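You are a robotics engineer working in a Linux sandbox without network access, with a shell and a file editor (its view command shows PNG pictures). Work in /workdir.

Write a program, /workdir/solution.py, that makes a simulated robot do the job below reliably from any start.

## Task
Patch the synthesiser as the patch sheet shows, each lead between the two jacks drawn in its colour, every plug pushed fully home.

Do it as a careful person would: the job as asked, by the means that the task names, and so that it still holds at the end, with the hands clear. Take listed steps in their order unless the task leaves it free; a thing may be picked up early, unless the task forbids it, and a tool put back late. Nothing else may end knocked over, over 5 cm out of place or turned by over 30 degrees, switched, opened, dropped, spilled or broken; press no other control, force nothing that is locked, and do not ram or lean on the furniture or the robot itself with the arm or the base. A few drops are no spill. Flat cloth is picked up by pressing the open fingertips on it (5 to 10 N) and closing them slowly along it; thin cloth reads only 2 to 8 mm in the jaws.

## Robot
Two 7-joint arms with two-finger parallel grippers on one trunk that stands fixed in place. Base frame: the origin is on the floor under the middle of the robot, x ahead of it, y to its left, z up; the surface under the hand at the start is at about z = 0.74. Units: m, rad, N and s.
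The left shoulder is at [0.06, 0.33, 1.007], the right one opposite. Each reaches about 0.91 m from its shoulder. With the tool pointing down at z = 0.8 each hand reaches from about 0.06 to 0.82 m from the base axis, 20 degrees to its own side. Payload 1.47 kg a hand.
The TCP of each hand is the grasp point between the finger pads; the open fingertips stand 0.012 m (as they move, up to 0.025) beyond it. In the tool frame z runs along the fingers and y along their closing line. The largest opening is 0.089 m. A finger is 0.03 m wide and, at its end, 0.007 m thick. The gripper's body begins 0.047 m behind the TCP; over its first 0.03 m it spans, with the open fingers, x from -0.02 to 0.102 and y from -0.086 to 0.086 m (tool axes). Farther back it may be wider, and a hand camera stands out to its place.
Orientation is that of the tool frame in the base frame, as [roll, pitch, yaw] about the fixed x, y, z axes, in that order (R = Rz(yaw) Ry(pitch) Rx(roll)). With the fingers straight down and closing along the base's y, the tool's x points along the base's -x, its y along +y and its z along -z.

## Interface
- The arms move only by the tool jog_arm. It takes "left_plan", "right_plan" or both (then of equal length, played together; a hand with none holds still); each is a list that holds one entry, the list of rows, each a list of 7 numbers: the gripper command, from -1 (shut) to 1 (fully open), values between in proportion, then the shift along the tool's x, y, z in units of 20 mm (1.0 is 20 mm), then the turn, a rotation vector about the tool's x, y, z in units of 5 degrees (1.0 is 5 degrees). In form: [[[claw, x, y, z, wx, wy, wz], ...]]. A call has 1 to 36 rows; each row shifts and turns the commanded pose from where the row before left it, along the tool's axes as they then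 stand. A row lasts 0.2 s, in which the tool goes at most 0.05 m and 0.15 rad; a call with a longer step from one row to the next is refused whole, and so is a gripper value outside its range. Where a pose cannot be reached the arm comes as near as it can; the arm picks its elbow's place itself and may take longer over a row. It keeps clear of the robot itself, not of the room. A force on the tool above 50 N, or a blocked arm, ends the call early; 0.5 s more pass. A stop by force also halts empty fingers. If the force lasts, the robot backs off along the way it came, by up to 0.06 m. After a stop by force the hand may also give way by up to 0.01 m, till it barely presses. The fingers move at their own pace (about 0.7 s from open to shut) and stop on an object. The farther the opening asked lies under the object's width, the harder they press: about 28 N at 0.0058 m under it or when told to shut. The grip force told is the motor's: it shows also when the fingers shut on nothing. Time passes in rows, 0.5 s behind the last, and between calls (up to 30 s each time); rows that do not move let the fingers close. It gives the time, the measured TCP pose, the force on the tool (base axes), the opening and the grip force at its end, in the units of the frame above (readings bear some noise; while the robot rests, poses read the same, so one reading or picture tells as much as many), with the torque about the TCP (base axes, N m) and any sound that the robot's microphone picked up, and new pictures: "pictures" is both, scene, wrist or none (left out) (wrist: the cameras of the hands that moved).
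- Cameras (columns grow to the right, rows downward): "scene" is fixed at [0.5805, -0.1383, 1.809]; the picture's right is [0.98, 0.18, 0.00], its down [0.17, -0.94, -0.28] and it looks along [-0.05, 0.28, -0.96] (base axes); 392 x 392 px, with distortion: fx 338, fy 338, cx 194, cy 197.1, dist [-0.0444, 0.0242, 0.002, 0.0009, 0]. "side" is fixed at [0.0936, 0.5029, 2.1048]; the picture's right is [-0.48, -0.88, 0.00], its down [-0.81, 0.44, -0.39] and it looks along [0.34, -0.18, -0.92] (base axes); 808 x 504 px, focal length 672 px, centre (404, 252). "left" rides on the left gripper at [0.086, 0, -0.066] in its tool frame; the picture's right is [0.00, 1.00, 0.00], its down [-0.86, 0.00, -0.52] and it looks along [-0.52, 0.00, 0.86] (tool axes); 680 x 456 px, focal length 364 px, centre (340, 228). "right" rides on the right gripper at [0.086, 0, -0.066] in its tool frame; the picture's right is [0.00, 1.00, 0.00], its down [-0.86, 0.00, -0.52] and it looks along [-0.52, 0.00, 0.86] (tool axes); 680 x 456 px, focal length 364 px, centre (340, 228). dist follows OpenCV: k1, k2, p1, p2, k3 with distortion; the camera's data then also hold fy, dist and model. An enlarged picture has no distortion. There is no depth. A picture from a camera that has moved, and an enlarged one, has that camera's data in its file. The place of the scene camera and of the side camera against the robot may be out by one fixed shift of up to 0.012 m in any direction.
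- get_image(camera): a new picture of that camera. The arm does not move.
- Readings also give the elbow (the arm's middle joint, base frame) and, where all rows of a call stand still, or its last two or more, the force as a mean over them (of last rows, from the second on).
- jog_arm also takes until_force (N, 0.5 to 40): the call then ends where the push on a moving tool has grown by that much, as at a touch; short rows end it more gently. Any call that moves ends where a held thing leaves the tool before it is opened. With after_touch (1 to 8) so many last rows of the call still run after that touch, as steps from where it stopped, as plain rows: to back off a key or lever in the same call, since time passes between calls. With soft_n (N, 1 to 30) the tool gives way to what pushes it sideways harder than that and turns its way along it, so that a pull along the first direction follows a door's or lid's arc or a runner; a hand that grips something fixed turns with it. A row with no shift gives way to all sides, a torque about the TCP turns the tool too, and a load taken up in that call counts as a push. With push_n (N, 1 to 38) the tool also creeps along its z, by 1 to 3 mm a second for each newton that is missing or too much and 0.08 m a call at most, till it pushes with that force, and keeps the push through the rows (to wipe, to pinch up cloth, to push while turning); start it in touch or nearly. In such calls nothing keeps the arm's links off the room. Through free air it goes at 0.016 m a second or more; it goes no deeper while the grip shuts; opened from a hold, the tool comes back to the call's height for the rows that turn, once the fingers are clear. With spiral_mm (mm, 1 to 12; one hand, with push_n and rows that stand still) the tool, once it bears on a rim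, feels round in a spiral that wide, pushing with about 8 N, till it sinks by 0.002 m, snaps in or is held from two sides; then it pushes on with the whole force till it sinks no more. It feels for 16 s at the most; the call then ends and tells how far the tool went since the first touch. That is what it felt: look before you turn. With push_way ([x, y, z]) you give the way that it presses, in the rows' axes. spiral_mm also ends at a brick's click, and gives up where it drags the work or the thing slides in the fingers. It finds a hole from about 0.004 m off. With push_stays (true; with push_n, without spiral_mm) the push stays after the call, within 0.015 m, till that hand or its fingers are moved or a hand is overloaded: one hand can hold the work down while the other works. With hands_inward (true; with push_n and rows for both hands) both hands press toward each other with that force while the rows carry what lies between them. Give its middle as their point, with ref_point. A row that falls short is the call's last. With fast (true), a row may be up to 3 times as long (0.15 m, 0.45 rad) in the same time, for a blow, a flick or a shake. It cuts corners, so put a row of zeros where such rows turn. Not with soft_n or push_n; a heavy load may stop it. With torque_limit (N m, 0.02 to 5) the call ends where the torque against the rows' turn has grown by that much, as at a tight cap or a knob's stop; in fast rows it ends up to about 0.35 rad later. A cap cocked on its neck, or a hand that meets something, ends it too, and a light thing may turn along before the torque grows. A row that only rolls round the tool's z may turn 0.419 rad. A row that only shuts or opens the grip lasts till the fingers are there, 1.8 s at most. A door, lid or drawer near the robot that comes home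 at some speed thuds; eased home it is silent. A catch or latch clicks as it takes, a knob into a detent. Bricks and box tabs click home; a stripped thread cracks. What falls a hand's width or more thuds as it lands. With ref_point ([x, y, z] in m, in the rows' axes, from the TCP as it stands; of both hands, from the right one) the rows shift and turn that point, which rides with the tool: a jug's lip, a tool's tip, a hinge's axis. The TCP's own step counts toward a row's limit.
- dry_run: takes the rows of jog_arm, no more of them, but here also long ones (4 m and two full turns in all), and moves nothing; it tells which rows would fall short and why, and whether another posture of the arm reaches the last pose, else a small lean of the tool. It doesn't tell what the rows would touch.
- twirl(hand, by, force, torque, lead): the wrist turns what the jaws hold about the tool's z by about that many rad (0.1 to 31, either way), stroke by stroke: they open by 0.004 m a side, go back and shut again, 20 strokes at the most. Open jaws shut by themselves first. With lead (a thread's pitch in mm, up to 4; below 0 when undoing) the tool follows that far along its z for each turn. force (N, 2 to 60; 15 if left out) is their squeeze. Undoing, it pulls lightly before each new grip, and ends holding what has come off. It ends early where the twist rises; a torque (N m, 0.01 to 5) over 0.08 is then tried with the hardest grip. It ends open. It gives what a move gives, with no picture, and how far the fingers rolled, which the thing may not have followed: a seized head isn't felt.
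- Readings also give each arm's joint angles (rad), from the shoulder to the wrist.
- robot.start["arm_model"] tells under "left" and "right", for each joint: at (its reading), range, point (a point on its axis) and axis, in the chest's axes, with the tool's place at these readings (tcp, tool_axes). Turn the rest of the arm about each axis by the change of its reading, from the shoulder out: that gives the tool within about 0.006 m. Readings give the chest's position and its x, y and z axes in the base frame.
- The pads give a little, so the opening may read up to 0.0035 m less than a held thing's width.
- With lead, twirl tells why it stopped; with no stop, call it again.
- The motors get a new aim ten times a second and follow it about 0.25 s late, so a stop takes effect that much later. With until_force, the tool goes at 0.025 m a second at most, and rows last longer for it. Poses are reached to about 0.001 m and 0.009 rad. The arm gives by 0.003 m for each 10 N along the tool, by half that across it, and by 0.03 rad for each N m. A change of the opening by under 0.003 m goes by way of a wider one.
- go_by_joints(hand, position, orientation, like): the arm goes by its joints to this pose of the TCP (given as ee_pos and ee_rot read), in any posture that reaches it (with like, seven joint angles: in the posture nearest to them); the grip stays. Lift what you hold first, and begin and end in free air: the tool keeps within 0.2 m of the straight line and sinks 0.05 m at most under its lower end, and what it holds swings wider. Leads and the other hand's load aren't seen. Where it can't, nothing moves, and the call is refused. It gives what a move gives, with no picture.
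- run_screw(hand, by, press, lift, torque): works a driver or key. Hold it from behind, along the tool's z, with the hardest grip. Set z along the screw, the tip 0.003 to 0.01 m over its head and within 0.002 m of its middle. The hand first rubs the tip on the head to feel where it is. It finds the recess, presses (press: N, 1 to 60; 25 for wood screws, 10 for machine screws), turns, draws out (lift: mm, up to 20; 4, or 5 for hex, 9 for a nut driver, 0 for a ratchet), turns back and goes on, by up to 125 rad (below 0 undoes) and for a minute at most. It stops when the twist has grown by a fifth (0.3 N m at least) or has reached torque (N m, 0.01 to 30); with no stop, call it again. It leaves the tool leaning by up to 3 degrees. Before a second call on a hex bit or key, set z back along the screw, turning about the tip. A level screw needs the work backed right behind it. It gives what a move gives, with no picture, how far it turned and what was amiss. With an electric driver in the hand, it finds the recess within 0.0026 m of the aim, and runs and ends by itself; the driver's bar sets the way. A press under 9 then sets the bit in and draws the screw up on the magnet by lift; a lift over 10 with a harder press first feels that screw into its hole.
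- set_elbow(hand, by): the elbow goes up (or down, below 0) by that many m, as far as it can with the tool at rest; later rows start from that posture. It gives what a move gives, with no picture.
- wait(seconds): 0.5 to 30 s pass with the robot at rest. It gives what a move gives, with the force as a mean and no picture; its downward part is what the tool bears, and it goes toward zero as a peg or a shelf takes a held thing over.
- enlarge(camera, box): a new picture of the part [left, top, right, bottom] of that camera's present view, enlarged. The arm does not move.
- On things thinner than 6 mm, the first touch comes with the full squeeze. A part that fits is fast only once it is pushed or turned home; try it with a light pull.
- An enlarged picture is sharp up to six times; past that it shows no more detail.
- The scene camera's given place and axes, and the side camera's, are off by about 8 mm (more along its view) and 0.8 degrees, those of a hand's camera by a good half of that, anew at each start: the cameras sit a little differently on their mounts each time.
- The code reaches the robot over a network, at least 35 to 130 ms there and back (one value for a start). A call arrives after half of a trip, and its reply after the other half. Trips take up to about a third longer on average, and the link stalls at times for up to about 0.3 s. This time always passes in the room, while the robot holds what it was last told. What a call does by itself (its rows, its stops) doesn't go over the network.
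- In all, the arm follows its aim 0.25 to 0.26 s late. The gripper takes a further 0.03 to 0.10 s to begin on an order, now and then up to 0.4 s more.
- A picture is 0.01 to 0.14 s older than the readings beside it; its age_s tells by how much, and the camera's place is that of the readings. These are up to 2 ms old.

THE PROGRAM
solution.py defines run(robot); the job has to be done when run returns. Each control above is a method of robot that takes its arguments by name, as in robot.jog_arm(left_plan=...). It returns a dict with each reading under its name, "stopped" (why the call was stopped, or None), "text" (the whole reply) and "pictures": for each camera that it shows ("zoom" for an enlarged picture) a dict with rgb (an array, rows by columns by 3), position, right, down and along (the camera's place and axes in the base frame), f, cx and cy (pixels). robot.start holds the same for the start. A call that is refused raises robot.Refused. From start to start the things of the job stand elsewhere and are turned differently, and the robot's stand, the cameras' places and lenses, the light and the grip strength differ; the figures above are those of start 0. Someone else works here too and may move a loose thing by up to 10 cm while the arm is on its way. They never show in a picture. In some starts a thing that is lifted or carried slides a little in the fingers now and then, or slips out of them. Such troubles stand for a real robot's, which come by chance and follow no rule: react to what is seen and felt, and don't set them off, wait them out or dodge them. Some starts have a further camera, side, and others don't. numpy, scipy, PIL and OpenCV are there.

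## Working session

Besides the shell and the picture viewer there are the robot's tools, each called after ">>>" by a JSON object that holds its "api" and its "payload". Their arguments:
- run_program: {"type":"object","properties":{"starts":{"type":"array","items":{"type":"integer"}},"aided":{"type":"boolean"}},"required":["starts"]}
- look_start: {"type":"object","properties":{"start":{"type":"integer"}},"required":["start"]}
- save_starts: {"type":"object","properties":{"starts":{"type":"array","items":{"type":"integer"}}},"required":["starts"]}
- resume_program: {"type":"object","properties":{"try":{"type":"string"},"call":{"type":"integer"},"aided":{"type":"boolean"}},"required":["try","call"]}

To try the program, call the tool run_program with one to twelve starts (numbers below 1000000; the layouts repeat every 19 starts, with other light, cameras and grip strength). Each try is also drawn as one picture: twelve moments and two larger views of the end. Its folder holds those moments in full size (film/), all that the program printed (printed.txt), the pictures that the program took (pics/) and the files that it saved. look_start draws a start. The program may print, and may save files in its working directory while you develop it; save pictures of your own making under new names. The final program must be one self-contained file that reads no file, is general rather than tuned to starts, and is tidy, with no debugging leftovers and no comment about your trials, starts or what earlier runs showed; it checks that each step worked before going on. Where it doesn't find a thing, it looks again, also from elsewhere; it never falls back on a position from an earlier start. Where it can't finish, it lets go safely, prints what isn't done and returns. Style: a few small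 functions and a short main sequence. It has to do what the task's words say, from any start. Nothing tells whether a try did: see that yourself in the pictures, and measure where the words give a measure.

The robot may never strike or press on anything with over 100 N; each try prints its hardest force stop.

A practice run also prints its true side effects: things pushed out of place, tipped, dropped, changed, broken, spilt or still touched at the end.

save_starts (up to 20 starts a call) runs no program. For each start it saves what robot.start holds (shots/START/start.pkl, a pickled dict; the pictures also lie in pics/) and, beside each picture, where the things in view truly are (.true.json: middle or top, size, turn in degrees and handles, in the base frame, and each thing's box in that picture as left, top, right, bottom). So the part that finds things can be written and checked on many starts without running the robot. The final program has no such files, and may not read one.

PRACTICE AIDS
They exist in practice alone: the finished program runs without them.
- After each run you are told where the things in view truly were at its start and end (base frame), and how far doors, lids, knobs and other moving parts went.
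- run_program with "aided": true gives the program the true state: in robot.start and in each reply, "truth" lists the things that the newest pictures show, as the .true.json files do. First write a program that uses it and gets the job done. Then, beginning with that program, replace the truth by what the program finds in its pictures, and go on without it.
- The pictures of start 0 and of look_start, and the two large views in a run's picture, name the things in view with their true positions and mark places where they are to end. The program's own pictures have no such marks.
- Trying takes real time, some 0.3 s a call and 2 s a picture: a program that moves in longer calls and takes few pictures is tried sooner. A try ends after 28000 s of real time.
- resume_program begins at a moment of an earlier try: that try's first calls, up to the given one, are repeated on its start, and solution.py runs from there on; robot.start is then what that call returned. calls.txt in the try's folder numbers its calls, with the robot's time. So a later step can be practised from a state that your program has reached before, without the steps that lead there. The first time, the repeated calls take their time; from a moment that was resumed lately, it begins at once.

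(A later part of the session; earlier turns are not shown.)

```bash
cd /workdir; cat src/a_geo.py src/c_arm.py
```

```text
"""Patch the synthesiser as its patch sheet shows.

The plugs lie flat and must go in upright, so each one changes hands: the right
hand holds it across its metal shaft while the left takes the barrel from behind.
A plug is given by its face (the middle of the barrel's front) and its way (the
direction of its tip). Angles given by name are in degrees.
"""
from collections import namedtuple
from functools import lru_cache

import cv2
import numpy as np
from scipy.optimize import least_squares, minimize
from scipy.spatial import cKDTree
from scipy.spatial.transform import Rotation

UP = np.array([0.0, 0.0, 1.0])
SHOULDER = {"left": np.array([0.06, 0.33, 1.007]), "right": np.array([0.06, -0.33, 1.007])}
CAMERA, FINGER = np.array([0.086, 0.0, -0.066]), 0.0245
TRAY, PANEL = 0.748, 0.791
SHAFT, SHAFT_WIDTH, BARREL, BARREL_WIDTH = 0.030, 0.0063, 0.028, 0.013
PINCHED = {"right": SHAFT_WIDTH, "left": BARREL_WIDTH}
GRID = np.array([[(row - 1) * 0.038, (2.5 - column) * 0.05, 0] for column in range(6) for row in range(3)])
TONES = {"white": (1, 1, 0.95), "pink": (1, 0.59, 0.78), "red": (0.85, 0.17, 0.14), "orange": (0.95, 0.48, 0.1),
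         "yellow": (0.97, 0.82, 0.13), "green": (0.21, 0.66, 0.3), "blue": (0.19, 0.42, 0.85), "purple": (0.53, 0.31, 0.75)}

Plug = namedtuple("Plug", "face way fit", defaults=[1.0])


class Mishap(Exception):
    """A step did not go as meant."""


# Geometry

class Pose(namedtuple("Pose", "place axes")):
    def moved(self, x=0.0, y=0.0, z=0.0):
        """The pose shifted along its own axes."""
        return Pose(self.place + self.axes @ (x, y, z), self.axes)

    def raised(self, height):
        return Pose(self.place + UP * height, self.axes)

    def at_height(self, height):
        return self.raised(height - self.place[2])


def unit(v):
    return v / np.maximum(np.linalg.norm(v, axis=-1, keepdims=True), 1e-9)


def flat(point):
    return np.array([point[0], point[1], 0.0])


def turn(vector):
    return Rotation.from_rotvec(vector).as_matrix()


def turn_between(a, b):
    """The rotation vector of the shortest turn from direction a to direction b."""
    axis = np.cross(a, b)
    return unit(axis) * np.arctan2(np.linalg.norm(axis), a @ b)


def heading(azimuth, dip=0.0):
    a, d = np.radians([azimuth, dip])
    return np.array([np.cos(a) * np.cos(d), np.sin(a) * np.cos(d), -np.sin(d)])


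def azimuth_of(v):
    return np.degrees(np.arctan2(v[1], v[0]))


def frame(z, x):
    """Axes with this z, and with x as near to the given one as can be."""
    z = unit(z)
    x = unit(x - z * (x @ z))
    return np.column_stack([x, np.cross(z, x), z])


def down(azimuth, tilt=0.0):
    """Fingers down, the camera on the side of azimuth; tilt swings the fingers to that side."""
    return frame(heading(azimuth, 90 - tilt), heading(azimuth, -tilt))


def across_plug(plug, fingers, along, depth):
    """The pose that pinches a plug crosswise, the camera on the side of its tip."""
    axes = frame(fingers - plug.way * (fingers @ plug.way), plug.way)
    return Pose(plug.face, axes).moved(x=along, z=-depth)


def behind_plug(plug, camera_side):
    """The pose that holds a barrel from behind, 10 mm of it showing."""
    return Pose(plug.face, frame(plug.way, camera_side)).moved(z=-FINGER - 0.01)


def looking_at(target, axes, distance, angle=22):
    """The pose whose camera sees target clear of the fingers."""
    sight = np.array([-np.sin(np.radians(angle)), 0, np.cos(np.radians(angle))])
    return Pose(target - axes @ (CAMERA + distance * sight), axes)


# Moving

def wrist_of(hand, pose):
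    return pose.moved(z=-0.247).place - SHOULDER[hand]


def spare_reach(hand, pose):
    wrist = wrist_of(hand, pose)
    along = wrist @ pose.axes[:, 2]
    return 0.634 - np.hypot(along, np.sqrt(wrist @ wrist - along ** 2) - 0.076)


def within_reach(hand, pose):
    """The pose, leant about its grasp point as far as the arm needs to reach it."""
    for _ in range(30):
        if spare_reach(hand, pose) > 0:
            break
        pose = Pose(pose.place, turn(unit(np.cross(pose.axes[:, 2], wrist_of(hand, pose))) * 0.03) @ pose.axes)
    return pose


def posture(hand, pose):
    """Roughly the joint angles in this pose with the elbow up; the last joint's stops lie near plus and minus pi."""
    bearing, side = azimuth_of(wrist_of(hand, pose)), 1 if hand == "right" else -1
    forearm = frame(heading(bearing, 20), -UP)
    fingers, bend = pose.axes[:, 2] @ forearm, np.cross(pose.axes[:, 2], forearm[:, 2]) @ pose.axes
    return np.array([side * np.radians(bearing), 0.3, 0, 1.5, side * np.arctan2(fingers[1], fingers[0]),
                     np.arccos(fingers[2]), side * np.arctan2(bend[0], bend[1])])


class Leg:
    """A straight move between two poses that rolls the way round which the wrist allows."""

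    def __init__(self, hand, start, end, roll):
        self.start, self.shift = start, end.place - start.place
        self.swing = turn_between(start.axes[:, 2], end.axes[:, 2])
        self.twist = Rotation.from_matrix((turn(self.swing) @ start.axes).T @ end.axes).as_rotvec()[2]
        rolls = np.unwrap([roll] + [posture(hand, self.at(part))[6] for part in np.linspace(0, 1, 12)])
        excess = 2 * np.pi * np.round(rolls[-1] / (2 * np.pi))
        self.twist -= excess if hand == "right" else -excess
        self.end_roll = rolls[-1] - excess

    def at(self, part):
        return Pose(self.start.place + self.shift * part, turn(self.swing * part) @ self.start.axes @ turn(UP * self.twist * part))

    def row_count(self, step, spin):
        return int(max(np.linalg.norm(self.shift) / step, np.hypot(np.linalg.norm(self.swing), self.twist) / spin)) + 1


class Arms:
    """The robot's two hands, with their cameras."""

    def __init__(self, robot):
        self.robot, self.reading = robot, robot.start
        self.heard, self.pinched = set(), 0
        self.opening = {hand: 0.03 for hand in SHOULDER}
        self.mounting = {hand: np.zeros(6) for hand in SHOULDER}
        self.cast = {hand: np.ones(3) for hand in SHOULDER}

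    def pose(self, hand):
        return Pose(np.array(self.reading[hand + "_ee_pos"]), Rotation.from_euler("xyz", self.reading[hand + "_ee_rot"]).as_matrix())

    def width(self, hand):
        return self.reading[hand + "_grip_width"]

    def holds(self, hand):
        return self.opening[hand] == 0 and self.width(hand) > 0.002

    def look(self, hand):
        return View(self.robot.get_image(camera=hand)["pictures"][hand], self.mounting[hand], self.cast[hand])

    def rows(self, goals, step, spin, rest):
        """The rows that take each hand through its goals, in step with the other."""
        paths = {hand: [self.pose(hand)] for hand in goals}
        rolls = {hand: self.reading[hand + "_joint angles"][6] for hand in goals}
        for ends in zip(*goals.values()):
            legs = {hand: Leg(hand, paths[hand][-1], end, rolls[hand]) for hand, end in zip(goals, ends)}
            count = max(leg.row_count(step, spin) for leg in legs.values())
            for hand, leg in legs.items():
                paths[hand] += [leg.at((k + 1) / count) for k in range(count)]
                rolls[hand] = leg.end_roll
        return {hand: [[min(self.opening[hand] / 0.0445 - 1, 1), *((b.place - a.place) @ a.axes / 0.02).tolist(),
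                        *(Rotation.from_matrix(a.axes.T @ b.axes).as_rotvec(degrees=True) / 5).tolist()]
                       for a, b in zip(path, path[1:] + path[-1:] * rest)] for hand, path in paths.items()}

    def play(self, rows, **options):
        """Run the rows; return why they were stopped, or None."""
        for first in range(0, len(next(iter(rows.values()))), 36):
            self.reading = self.robot.jog_arm(**{hand + "_plan": [rows[hand][first:first + 36]] for hand in rows}, **options)
            self.heard |= {sound for sound in ("snap", "pop") if sound in str(self.reading.get("heard"))}
            if self.reading["stopped"]:
                break
        return self.reading["stopped"]

    def move(self, step=0.045, spin=0.25, rest=1, **goals):
        """Take the hands named to a pose, or through a list of poses."""
        goals = {hand: goal if isinstance(goal, list) else [goal] for hand, goal in goals.items()}
        for _ in range(2):
            stopped = self.play(self.rows(goals, step, spin, rest), fast=spin > 0.145)
            if stopped:
                raise Mishap(f"a move was stopped: {stopped}")
            goals = {hand: goal[-1:] for hand, goal in goals.items()}
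            if all(np.linalg.norm(self.pose(hand).place - goal.place) < 0.02 for hand, (goal,) in goals.items()):
                return
        raise Mishap("a hand fell short of its goal")

    def swing(self, hand, goal):
        """Cross free air by the joints, which also brings a strayed elbow back up, clear of the wall."""
        if np.linalg.norm(self.pose(hand).place - goal.place) < 0.005 and abs(self.reading[hand + "_joint angles"][2]) < 0.4:
            return
        try:
            self.reading = self.robot.go_by_joints(hand=hand, position=goal.place.tolist(), like=posture(hand, goal).tolist(),
                                                   orientation=Rotation.from_matrix(goal.axes).as_euler("xyz").tolist())
        except self.robot.Refused:
            self.move(**{hand: goal})
        if self.reading["stopped"]:
            raise Mishap(f"a move was stopped: {self.reading['stopped']}")

    def feel(self, hand, goal, force, step):
        """Move gently till the push has grown by force; tell whether it did."""
        return bool(self.play(self.rows({hand: [goal]}, step, 0.1, 0), until_force=force))

    def lift(self, hand, goal):
        """Draw a hand gently out of the leads; where one catches, go back a little and twist out of it."""
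        start, goal = self.pose(hand), within_reach(hand, goal)
        for twist in (0.4, -0.4, 0.8, -0.8):
            if not self.feel(hand, goal, 8, 0.02):
                return
            back = start.place - self.pose(hand).place
            place = self.pose(hand).place + unit(back) * min(np.linalg.norm(back), 0.02)
            goal = within_reach(hand, Pose(goal.place, start.axes @ turn(UP * twist)))
            self.move(**{hand: within_reach(hand, Pose(place, start.axes @ turn(UP * twist)))}, step=0.01, spin=0.1, rest=0)
        self.move(**{hand: goal}, step=0.008, spin=0.1, rest=0)

    def grip(self, hand, opening):
        self.opening[hand] = opening
        self.play({hand: [[min(opening / 0.0445 - 1, 1), 0, 0, 0, 0, 0, 0]]})

    def pinch(self, hand, thickness):
        """Shut a hand and tell whether it holds something that thick; if not, open it again."""
        opening = self.opening[hand]
        self.grip(hand, 0)
        self.pinched = self.width(hand)
        if abs(self.pinched - thickness) > 0.002:
            self.grip(hand, opening)
        return self.holds(hand)

    def push(self, hand):
        """Feel for the hole under the held plug and push it in; tell whether it snapped home."""
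        self.heard.discard("snap")
        self.play({hand: [[-1, 0, 0, 0, 0, 0, 0]] * 3}, push_n=26, spiral_mm=7)
        return "snap" in self.heard
```

```bash
cd /workdir; cat src/d_job.py
```

```text
# The job

def over_lying_plug(hand, plug):
    """The pose that pinches a lying plug (the right hand its shaft, the left its barrel), short of the wrist's stops."""
    bearing = azimuth_of(SHOULDER[hand] - plug.face)
    along, dead_angle = (0.021, 12) if hand == "right" else (-0.02, 10)
    azimuth = bearing + np.clip((azimuth_of(plug.way) - bearing) % 360, dead_angle, 360 - dead_angle)
    return within_reach(hand, Pose(plug.face + plug.way * along + UP * 0.0195, down(azimuth)))


def lying_plug(view, colour, apart_from=None):
    sight = view.axes @ (0, -0.15, 1)
    middle = view.place - sight * (view.place[2] - TRAY - 0.025) / sight[2]
    return find_plug([view], colour, Pose(middle, np.eye(3)), (0.22, 0.22, 0.03, 180, 10), apart_from)


def offered_plug(right):
    """Where a plug lies in the right hand in this pose, and the side on which the left's camera goes to take it."""
    return Plug(right.moved(x=-0.021, z=0.012).place, right.axes[:, 0]), right.axes[:, 1] * np.sign(right.axes[2, 1])


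def lead_order(sheet):
    """Left to right, so that the hands work on the open side of the leads already in."""
    return sorted(sheet, key=lambda colour: np.mean([index // 3 - 0.6 * (index % 3) for index in sheet[colour]]))


class Patcher:
    def __init__(self, robot):
        self.arms = Arms(robot)
        self.origin = self.panel = self.pattern = self.grasp = None
        self.sheet, self.tray_views, self.seated = {}, {}, set()

    def spot(self, ahead, left, height):
        """A point given from where the panel's middle was first found, at a height over the floor."""
        return flat(self.origin) + (ahead, left, height)

    def jack(self, index):
        return grid_points(self.panel)[index]

    def open_jacks(self, colour):
        return [index for index in self.sheet[colour] if index not in self.seated]

    def rest_pose(self, hand):
        if hand == "left":
            return Pose(self.spot(-0.03, 0.19, 1.08), down(-10))
        return Pose(self.spot(-0.02, -0.42, 1.02), down(120))

    def lookouts(self, hand):
        """Poses from which a hand sees its tray, and then the rest of its side of the desk."""
        sights = {"left": ((0.03, 0.25, -90, 0.27), (-0.03, 0.0, -150, 0.38), (0.05, 0.1, 0, 0.38)),
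                  "right": ((0.07, -0.35, 165, 0.27), (0.0, -0.22, 90, 0.33), (0.12, -0.35, -30, 0.33))}
        return [within_reach(hand, looking_at(self.spot(ahead, left, TRAY), down(azimuth), distance))
                for ahead, left, azimuth, distance in sights[hand]]

    def meeting_place(self, height):
        place = self.spot(0.09, -0.27, height)
        return np.array([min(place[0], 0.68), place[1], height])

    def offering_pose(self):
        return across_plug(Plug(self.meeting_place(1.16), heading(0, 20)), heading(90), 0.021, 0.014)

    def hanging_poses(self):
        """Where the left hand lets a lead dangle, and where its loose plug then hangs."""
        left = behind_plug(Plug(self.meeting_place(1.23), heading(0, 10)), UP)
        return left, Pose(left.place + (-0.04, 0, -0.28), frame(heading(90), -UP))

    def withdraw(self, hand):
        """Take an empty hand up out of the leads and out of the other's way."""
        arms = self.arms
        if np.linalg.norm(arms.pose("left").place - arms.pose("right").place) < 0.13:
            arms.move(**{hand: within_reach(hand, arms.pose(hand).moved(z=-0.08))}, step=0.02, rest=0)
        if arms.pose(hand).place[2] < 0.97:
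            arms.move(**{hand: within_reach(hand, arms.pose(hand).moved(z=-0.025))}, step=0.01, rest=0)
            arms.lift(hand, arms.pose(hand).at_height(1.03))
        arms.swing(hand, self.rest_pose(hand))

    def find_panel(self):
        arms = self.arms
        arms.move(**{hand: within_reach(hand, arms.pose(hand).at_height(1.03)) for hand in SHOULDER}, rest=0)
        for x, y in ((0.5, 0.16), (0.56, 0.04), (0.52, 0.28)):
            arms.move(left=Pose(np.array([x, y, 1.08]), down(-160 if y > 0.2 else 180)), right=Pose(np.array([0.5, -0.3, 1.02]), down(160)), spin=0.4)
            guess = Pose(np.array([x + 0.07, y, PANEL]), np.eye(3))
            fit, self.panel, _ = find_grid(arms.look("left"), guess, 0.14, 20, nut_marks)
            if fit > 0.39:
                self.origin = self.panel.place
                return
        raise Mishap("the synthesiser was not found")

    def survey(self):
        """Calibrate both cameras on the jacks, look into the trays and read the sheet."""
        arms, views = self.arms, []
        self.find_panel()
        for hand, left, sights in (("left", 0, ((-143, 0), (-90, 45), (37, 0))), ("right", -0.05, ((-90, -30), (90, 25), (180, 0)))):
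            for azimuth, tilt in sights:
                arms.move(**{hand: looking_at(self.spot(0, left, PANEL), down(azimuth, tilt), 0.25)}, spin=0.35, rest=2)
                views.append((hand, arms.look(hand)))
            if hand == "left":
                arms.swing("left", self.lookouts("left")[0])
        self.panel, arms.mounting = calibrate(views, self.panel)
        self.pattern = np.mean([print_marks(view, self.panel) for _, view in views], axis=0)
        arms.cast = {hand: arms.cast[hand] * colour_cast(view, self.panel) for hand, view in views}
        for ahead, left, tilt in ((0.02, -0.01, -45), (0.0, -0.06, -40), (0.03, 0.03, -50)):
            arms.move(right=Pose(self.spot(ahead, left, 0.97), down(175, tilt)), rest=2)
            sheet = read_sheet(arms.look("right"), self.panel)
            if sheet:
                break
        else:
            raise Mishap("the patch sheet could not be read")
        arms.move(right=self.lookouts("right")[0], rest=2)
        self.sheet = {colour: sheet[colour] for colour in lead_order(sheet)}
        self.tray_views = {hand: arms.look(hand) for hand in SHOULDER}
        arms.move(**{hand: within_reach(hand, arms.pose(hand).at_height(1.01)) for hand in SHOULDER}, rest=0)

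    def relocate(self, view, index, least, most):
        """Follow the synthesiser if this view shows a jack to have shifted by an amount within these bounds."""
        panel, likeness = match_panel(view, self.panel, self.pattern)
        if likeness > 0.3 and least < np.linalg.norm(grid_points(panel)[index] - self.jack(index)) < most:
            self.panel = panel

    def look_from(self, hand, pose):
        """A picture from this pose, with the other hand out of the way."""
        arms = self.arms
        self.withdraw("left" if hand == "right" else "right")
        if arms.pose(hand).place[2] < 0.97:
            self.withdraw(hand)
        arms.swing(hand, within_reach(hand, pose.at_height(max(pose.place[2], 1.04))))
        arms.move(**{hand: within_reach(hand, pose)}, rest=2)
        return arms.look(hand)

    def search(self, colour):
        """Look for a lying lead, first where it was last seen; return the hand that saw it, its view and the better plug."""
        hands = sorted(SHOULDER, key=lambda hand: -lying_plug(self.tray_views[hand], colour).fit)
        for poses in zip(*map(self.lookouts, hands)):
            for hand, pose in zip(hands, poses):
                view = self.look_from(hand, pose)
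                first = lying_plug(view, colour)
                if first.fit > 0.48:
                    second = lying_plug(view, colour, first)
                    on_right = np.cross(second.face - first.face, first.way)[2] > 0
                    return hand, view, first if second.fit < 0.48 or on_right == (hand == "right") else second
        raise Mishap("it was not found")

    def pick_up(self, hand, plug):
        """Pinch a lying plug; failing that, spread whatever lies under the fingertips."""
        arms, goal = self.arms, over_lying_plug(hand, plug)
        arms.move(**{hand: goal.raised(0.012)}, step=0.02)
        arms.feel(hand, goal.raised(-0.008), 3, 0.003)
        arms.move(**{hand: arms.pose(hand).raised(0.0015)}, rest=0)
        if not arms.pinch(hand, PINCHED[hand]):
            arms.move(**{hand: arms.pose(hand).raised(-0.004)}, rest=0)
            arms.grip(hand, arms.opening[hand] + 0.026)
            raise Mishap("its plug was not gripped")

    def fetch(self, colour):
        """Pick a lead up by one plug and carry it towards the place where the hands meet."""
        arms = self.arms
        hand, view, plug = self.search(colour)
        arms.opening[hand] = PINCHED[hand] + 0.017
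        arms.move(**{hand: within_reach(hand, over_lying_plug(hand, plug).raised(0.06))}, rest=2)
        plug = find_plug([view, arms.look(hand)], colour, Pose(plug.face, frame(UP, plug.way)), (0.018, 0.015, 0.025, 15, 15))
        if plug.fit < 0.42:
            raise Mishap("it was no longer where it had been seen")
        self.pick_up(hand, plug)
        pose, self.grasp = arms.pose(hand), None
        if abs(plug.face[1] - self.panel.place[1]) < 0.2:
            arms.lift(hand, pose.at_height(1.2))
        elif hand == "right":
            arms.move(right=[within_reach(hand, pose.raised(0.12)), within_reach(hand, pose.raised(0.33))])
        else:
            arms.move(left=[within_reach(hand, pose.raised(0.12)),
                            Pose(pose.raised(0.33).place, frame(heading(0, 45), heading(-90))),
                            Pose(self.spot(0.04, 0.16, 1.3), frame(heading(-25, 35), heading(-90, -45))),
                            Pose(self.spot(0.04, -0.2, 1.32), down(-70, 90))])

    def pinch_shaft(self, goal):
        """Close the right hand on a shaft, trying again nearer its tip if the barrel was caught."""
        for nearer in (0, 0.009, 0.018):
            self.arms.move(right=goal.moved(x=nearer), step=0.02, rest=0)
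            if self.arms.pinch("right", SHAFT_WIDTH):
                return
            if self.arms.pinched < SHAFT_WIDTH:
                break
        raise Mishap("the right hand missed a plug's shaft")

    def pass_to_right(self, colour):
        """Hand the plug that the left hand has picked up to the right hand, tip up."""
        arms = self.arms
        meeting = Plug(self.meeting_place(1.24) - (0.04, 0, 0), UP)
        arms.opening["right"] = 0.04
        arms.move(left=across_plug(meeting, heading(-90), -0.02, 0.0195), right=across_plug(meeting, heading(90), 0.021, 0.08), rest=2)
        held = arms.pose("left").moved(x=0.02, z=0.0195)
        plug = find_plug([arms.look("left"), arms.look("right")], colour, held, (0.014, 0.001, 0.012, 0, 35))
        if plug.fit < 0.25:
            plug = Plug(held.place, held.axes[:, 0])
        self.pinch_shaft(across_plug(plug, -held.axes[:, 2], 0.021, 0.014))
        arms.grip("left", 0.04)
        arms.move(left=[arms.pose("left").moved(z=-0.1), Pose(self.spot(-0.03, -0.05, 1.12), down(-70, 10))])

    def present(self):
        """Hold the right hand's plug out in free air, where the left hand can take it."""
        arms = self.arms
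        if arms.pose("right").place[2] < 1.05:
            self.withdraw("left")
            arms.lift("right", arms.pose("right").at_height(1.2))
        arms.move(right=self.offering_pose(), spin=0.2)

    def take(self, colour):
        """With the left hand, take the barrel of the plug that the right hand holds."""
        arms = self.arms
        guess, camera_side = offered_plug(arms.pose("right"))
        arms.opening["left"] = 0.04
        watch = behind_plug(guess, camera_side).moved(x=0.05, z=-0.04)
        above = watch.moved(x=0.015, z=-0.02)
        if arms.pose("left").place[2] < 0.97:
            self.withdraw("left")
        arms.swing("left", above.at_height(max(above.place[2], 1.08)))
        arms.move(left=watch, rest=2)
        plug = find_plug([arms.look("left")], colour, Pose(guess.face, arms.pose("right").axes), (0.014, 0.0005, 0.022, 0, 40), bare=False)
        if plug.fit < 0.4:
            raise Mishap("its plug was not seen in the right hand")
        goal = behind_plug(plug, camera_side)
        arms.move(left=[goal.moved(x=0.03, z=-0.003), goal], step=0.015, spin=0.14)
        if not arms.pinch("left", BARREL_WIDTH):
            arms.move(left=[goal.moved(x=0.03, z=-0.003), watch], rest=0)
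            raise Mishap("the left hand missed a barrel")
        left, right = arms.pose("left"), arms.pose("right")
        way = unit(np.cross(left.axes[:, 1], right.axes[:, 1]))
        way *= np.sign(way @ plug.way)
        normals = np.array([left.axes[:, 1], right.axes[:, 1], way])
        face = np.linalg.solve(normals, np.sum(normals * [left.place, right.place, plug.face], axis=1))
        self.grasp = Plug((face - left.place) @ left.axes, way @ left.axes)
        arms.grip("right", 0.035)
        arms.move(right=within_reach("right", arms.pose("right").moved(z=-0.055)), rest=0)

    def give_back(self, right):
        """Let the right hand pinch the left's plug again in this pose, which squares one that has turned in the fingers."""
        arms = self.arms
        goal = behind_plug(*offered_plug(right))
        arms.opening["right"] = 0.05
        arms.move(left=goal, right=within_reach("right", right.moved(z=-0.055)), step=0.03, spin=0.18)
        self.pinch_shaft(right)
        arms.grip("left", 0.04)
        arms.move(left=[goal.moved(x=0.03, z=-0.003), goal.moved(x=0.065, z=-0.06)], step=0.02, rest=0)

    def catch(self, colour):
        """With the right hand, catch the shaft of the plug that dangles from the left."""
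        arms = self.arms
        hang, guess = self.hanging_poses()
        if np.linalg.norm(arms.pose("left").place - hang.place) > 0.12:
            self.withdraw("right")
            arms.lift("left", arms.pose("left").at_height(1.22))
        arms.opening["right"] = 0.07
        arms.move(left=hang, right=guess.moved(x=0.021, z=-0.09), rest=4)
        plug = find_plug([arms.look("right")], colour, guess, (0.04, 0.059, 0.04, 30, 25))
        if plug.fit < 0.4:
            raise Mishap("its loose plug was not seen")
        arms.move(right=across_plug(Plug(plug.face, -UP), heading(90), 0.022, 0.05), rest=2)
        plug = find_plug([arms.look("right")], colour, Pose(plug.face, guess.axes), (0.02, 0.04, 0.03, 30, 25))
        if plug.fit < 0.4:
            raise Mishap("its loose plug was lost from sight")
        self.pinch_shaft(across_plug(plug, heading(90), 0.024, 0.01))

    def camera_side(self, index):
        """The azimuth of the left hand's camera over a jack: clear of earlier leads, and leaving its own lead untwisted."""
        pairs = list(self.sheet.values())
        loops = grid_points(self.panel)[np.array(pairs)[:[index in pair for pair in pairs].index(True)]]

        def room(azimuth):
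            camera = self.jack(index) + heading(azimuth) * 0.08
            return min([np.linalg.norm(a + (b - a) * part - camera) for a, b in loops for part in np.linspace(0, 1, 6)], default=1)

        if any(index == second for _, second in pairs):
            return -60
        return max((115, 90, 0, -30), key=lambda azimuth: min(room(azimuth), 0.038))

    def over_jack(self, index, height):
        """The left hand's pose that holds its plug upright with the tip this high over a jack."""
        axes = down(self.camera_side(index)) @ turn(turn_between(self.grasp.way, UP))
        return within_reach("left", Pose(self.jack(index) + UP * (height + SHAFT) - axes @ self.grasp.face, axes))

    def leave_plug(self):
        """Let go of a seated plug and slant up away from its lead, above which the hand may turn."""
        self.arms.grip("left", 0.022)
        self.arms.lift("left", self.arms.pose("left").moved(x=0.05).at_height(1.05))

    def sweep(self, index, radius):
        """Draw the plug back and circle its tip round the jack, to brush off a lead that lies in the way."""
        middle = self.over_jack(index, 0.003)
        circle = [Pose(middle.place + heading(np.sign(radius) * azimuth) * radius, middle.axes) for azimuth in range(0, 451, 45)]
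        self.arms.move(left=middle, step=0.006, rest=1)
        self.arms.move(left=circle + [middle], step=0.01, rest=1)

    def insert(self, index):
        """From above a jack, push the left hand's plug home and leave it; tell whether it went in."""
        arms, both = self.arms, self.arms.holds("right")
        self.relocate(arms.look("left"), index, 0.004, 0.2)
        arms.move(left=[self.over_jack(index, 0.08), self.over_jack(index, 0.015)], step=0.025, rest=2)
        if not arms.holds("left") or arms.holds("right") != both:
            raise Mishap("a plug slipped out on the way to its jack")
        self.relocate(arms.look("left"), index, 0.0015, 0.01)
        arms.move(left=self.over_jack(index, 0.003), step=0.006, rest=0)
        for radius in (0.009, -0.017, None):
            snapped = arms.push("left")
            proud = arms.pose("left").place[2] - self.over_jack(index, -SHAFT).place[2]
            if snapped or proud < -0.007:
                self.seated.add(index)
                self.leave_plug() if snapped else self.press_home(index)
                return True
            if not radius or (radius < 0 and proud > 0.02):
                break
            self.sweep(index, radius)
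        arms.move(left=self.over_jack(index, 0.01), step=0.006, rest=0)
        arms.lift("left", self.over_jack(index, 0.13))
        return False

    def straddle(self, index, height):
        """Bring the left's open fingertips down to this height over a jack, one on each side of its plug."""
        arms, pose = self.arms, Pose(self.jack(index) + UP * (height + FINGER), down(self.camera_side(index)))
        arms.grip("left", 0.024)
        if np.linalg.norm(flat(arms.pose("left").place - pose.place)) > 0.01:
            self.look_from("left", pose.moved(x=0.04).at_height(1.05))
            arms.move(left=pose.at_height(0.88), step=0.025, rest=0)
        arms.move(left=pose, step=0.01)

    def press_home(self, index):
        """Push on a barrel's shoulder, which also tells whether the plug is there and how deep it sits."""
        arms = self.arms
        self.straddle(index, BARREL + 0.013)
        arms.grip("left", 0.009)
        arms.feel("left", arms.pose("left").raised(-0.033), 25, 0.002)
        proud = arms.pose("left").place[2] - self.jack(index)[2] - FINGER - BARREL
        if proud > 0.003:
            self.unplug(index)
        else:
            self.leave_plug()
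        if proud < -0.005:
            self.seated.discard(index)

    def unplug(self, index):
        """Draw a plug out again with the left hand."""
        arms = self.arms
        self.straddle(index, 0.012)
        if not arms.pinch("left", BARREL_WIDTH):
            if arms.pinched < SHAFT_WIDTH:
                self.seated.discard(index)
            self.leave_plug()
            raise Mishap("a seated plug could not be gripped again")
        pose = arms.pose("left")
        self.grasp = Plug((self.jack(index) - pose.place) @ pose.axes, -UP @ pose.axes)
        self.seated.discard(index)
        arms.move(left=pose.raised(0.036), step=0.005, rest=0)
        arms.lift("left", self.over_jack(index, 0.11))

    def waiting_pose(self, index):
        """Where the right hand offers a lead's second plug, turned so that both arms reach it well."""
        def offer(azimuth):
            plug = Plug(self.jack(index) + (-0.085, -0.14, 0.13), heading(azimuth + 90, 55))
            right = across_plug(plug, heading(azimuth), 0.021, 0.01)
            left = behind_plug(plug, UP).moved(x=0.07, z=-0.07)
            return min(spare_reach("right", right.moved(z=-0.05)), spare_reach("left", left), 0.04), right

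        return max(map(offer, (135, 130, 125, 120, 115)), key=lambda pair: pair[0])[1]

    def dangle(self):
        """Carry a lead that both hands hold back to where they meet, and let it hang from the left."""
        arms, (hang, loose) = self.arms, self.hanging_poses()
        arms.move(left=arms.pose("left").at_height(max(arms.pose("left").place[2], 1.02)), step=0.02, rest=0)
        arms.move(left=hang, right=loose.moved(x=0.024, z=-0.01), step=0.035, spin=0.18)
        arms.grip("right", 0.05)
        arms.move(right=loose.moved(x=0.021, z=-0.09), rest=0)

    def plug_first(self, index):
        """Put the left hand's plug in while the right holds the other; after a miss, take hold of it anew."""
        self.arms.move(left=self.over_jack(index, 0.17), right=self.waiting_pose(index), step=0.035, spin=0.18, rest=2)
        if not self.insert(index):
            self.dangle()
            self.give_back(self.offering_pose())
            raise Mishap("a plug would not go into its jack")

    def plug_second(self, index, first):
        self.arms.move(left=self.over_jack(index, 0.11), right=self.rest_pose("right"), step=0.04, rest=2)
        if not self.insert(index):
            self.give_back(self.waiting_pose(first))
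            raise Mishap("a plug would not go into its jack")

    def advance(self, colour):
        """Take the next step with a lead, whichever the hands' holds call for."""
        left, right = self.arms.holds("left"), self.arms.holds("right")
        index, tied = self.open_jacks(colour)[0], self.seated.intersection(self.sheet[colour])
        if tied and left:
            self.plug_second(index, *tied)
        elif tied and right:
            self.take(colour)
        elif tied:
            self.unplug(*tied)
        elif left and not self.grasp:
            self.pass_to_right(colour)
        elif left and right:
            self.plug_first(index)
        elif left:
            self.catch(colour)
        elif right:
            self.present()
            self.take(colour)
        else:
            self.fetch(colour)

    def lay_down(self, hand):
        """Trail a dangling lead down onto a hand's tray."""
        left = -0.35 if hand == "right" else 0.24
        high, low = (Pose(self.spot(0.1 + ahead, left, height), down(-90 if hand == "left" else 120)) for ahead, height in ((-0.04, 1.16), (0.05, TRAY + 0.06)))
        self.arms.lift(hand, self.arms.pose(hand).at_height(max(self.arms.pose(hand).place[2], 1.2)))
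        self.arms.move(**{hand: [within_reach(hand, high), within_reach(hand, low)]}, step=0.03)

    def let_go(self, colour):
        """Set down whatever is held, and take both hands clear."""
        arms = self.arms
        if arms.holds("left") and arms.holds("right"):
            self.dangle()
        for hand in sorted(SHOULDER, key=arms.holds):
            if arms.holds(hand) and not self.seated.intersection(self.sheet[colour]):
                self.lay_down(hand)
            arms.grip(hand, 0.03)
            self.withdraw(hand)

    def patch_lead(self, colour):
        """Work at one lead till both its plugs are home, starting afresh where the same mishap repeats; return the last one if it fails."""
        mishaps = []
        for _ in range(40):
            if not self.open_jacks(colour) or len(mishaps) > 6:
                break
            try:
                if len(mishaps) > 1 and mishaps[-1] == mishaps[-2]:
                    mishaps.append("")
                    self.let_go(colour)
                self.advance(colour)
            except Mishap as mishap:
                mishaps.append(str(mishap))
        if self.open_jacks(colour):
            print(f"The {colour} lead gave trouble: {'; '.join(sorted(set(filter(None, mishaps))))}.")
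            self.let_go(colour)

    def inspect(self):
        """See from several sides that each plug sits on its jack, and press on any that did not show."""
        doubts = {index: colour for colour, pair in self.sheet.items() for index in pair if index in self.seated}
        self.arms.heard.clear()
        for hand, left, azimuth, tilt in (("left", 0.03, -143, 0), ("left", 0, 37, 0), ("left", 0.03, 100, 0), ("left", -0.03, -30, 0),
                                          ("right", -0.03, -90, -20), ("right", -0.02, 180, -20), ("right", -0.05, 140, -5)):
            if doubts:
                view = self.look_from(hand, looking_at(self.panel.place + (0, left, 0), down(azimuth, tilt), 0.33))
                jacks = grid_points(match_panel(view, self.panel, self.pattern)[0])
                doubts = {index: colour for index, colour in doubts.items() if not sits_home(view, jacks[index], colour)}
        for index, colour in doubts.items():
            if index in self.seated:
                self.press_home(index)
            if self.arms.holds("left"):
                self.patch_lead(colour)

    def undone(self):
        return [colour for colour in self.sheet if self.open_jacks(colour)]


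def attempt(step, *args):
    """Run a step; tell whether it went through."""
    try:
        step(*args)
        return True
    except Mishap as mishap:
        print(f"Trouble: {mishap}.")
        return False


def run(robot):
    patcher = Patcher(robot)
    if not any(attempt(patcher.survey) for _ in range(3)):
        print("Nothing is patched.")
        return
    for _ in range(3):
        for colour in patcher.undone():
            attempt(patcher.patch_lead, colour)
            if "pop" in patcher.arms.heard:
                attempt(patcher.inspect)
        if attempt(patcher.inspect) and not patcher.undone():
            break
    for hand in SHOULDER:
        attempt(patcher.withdraw, hand)
    print(f"Not patched: {', '.join(patcher.undone())}." if patcher.undone() else "All leads are patched.")
```

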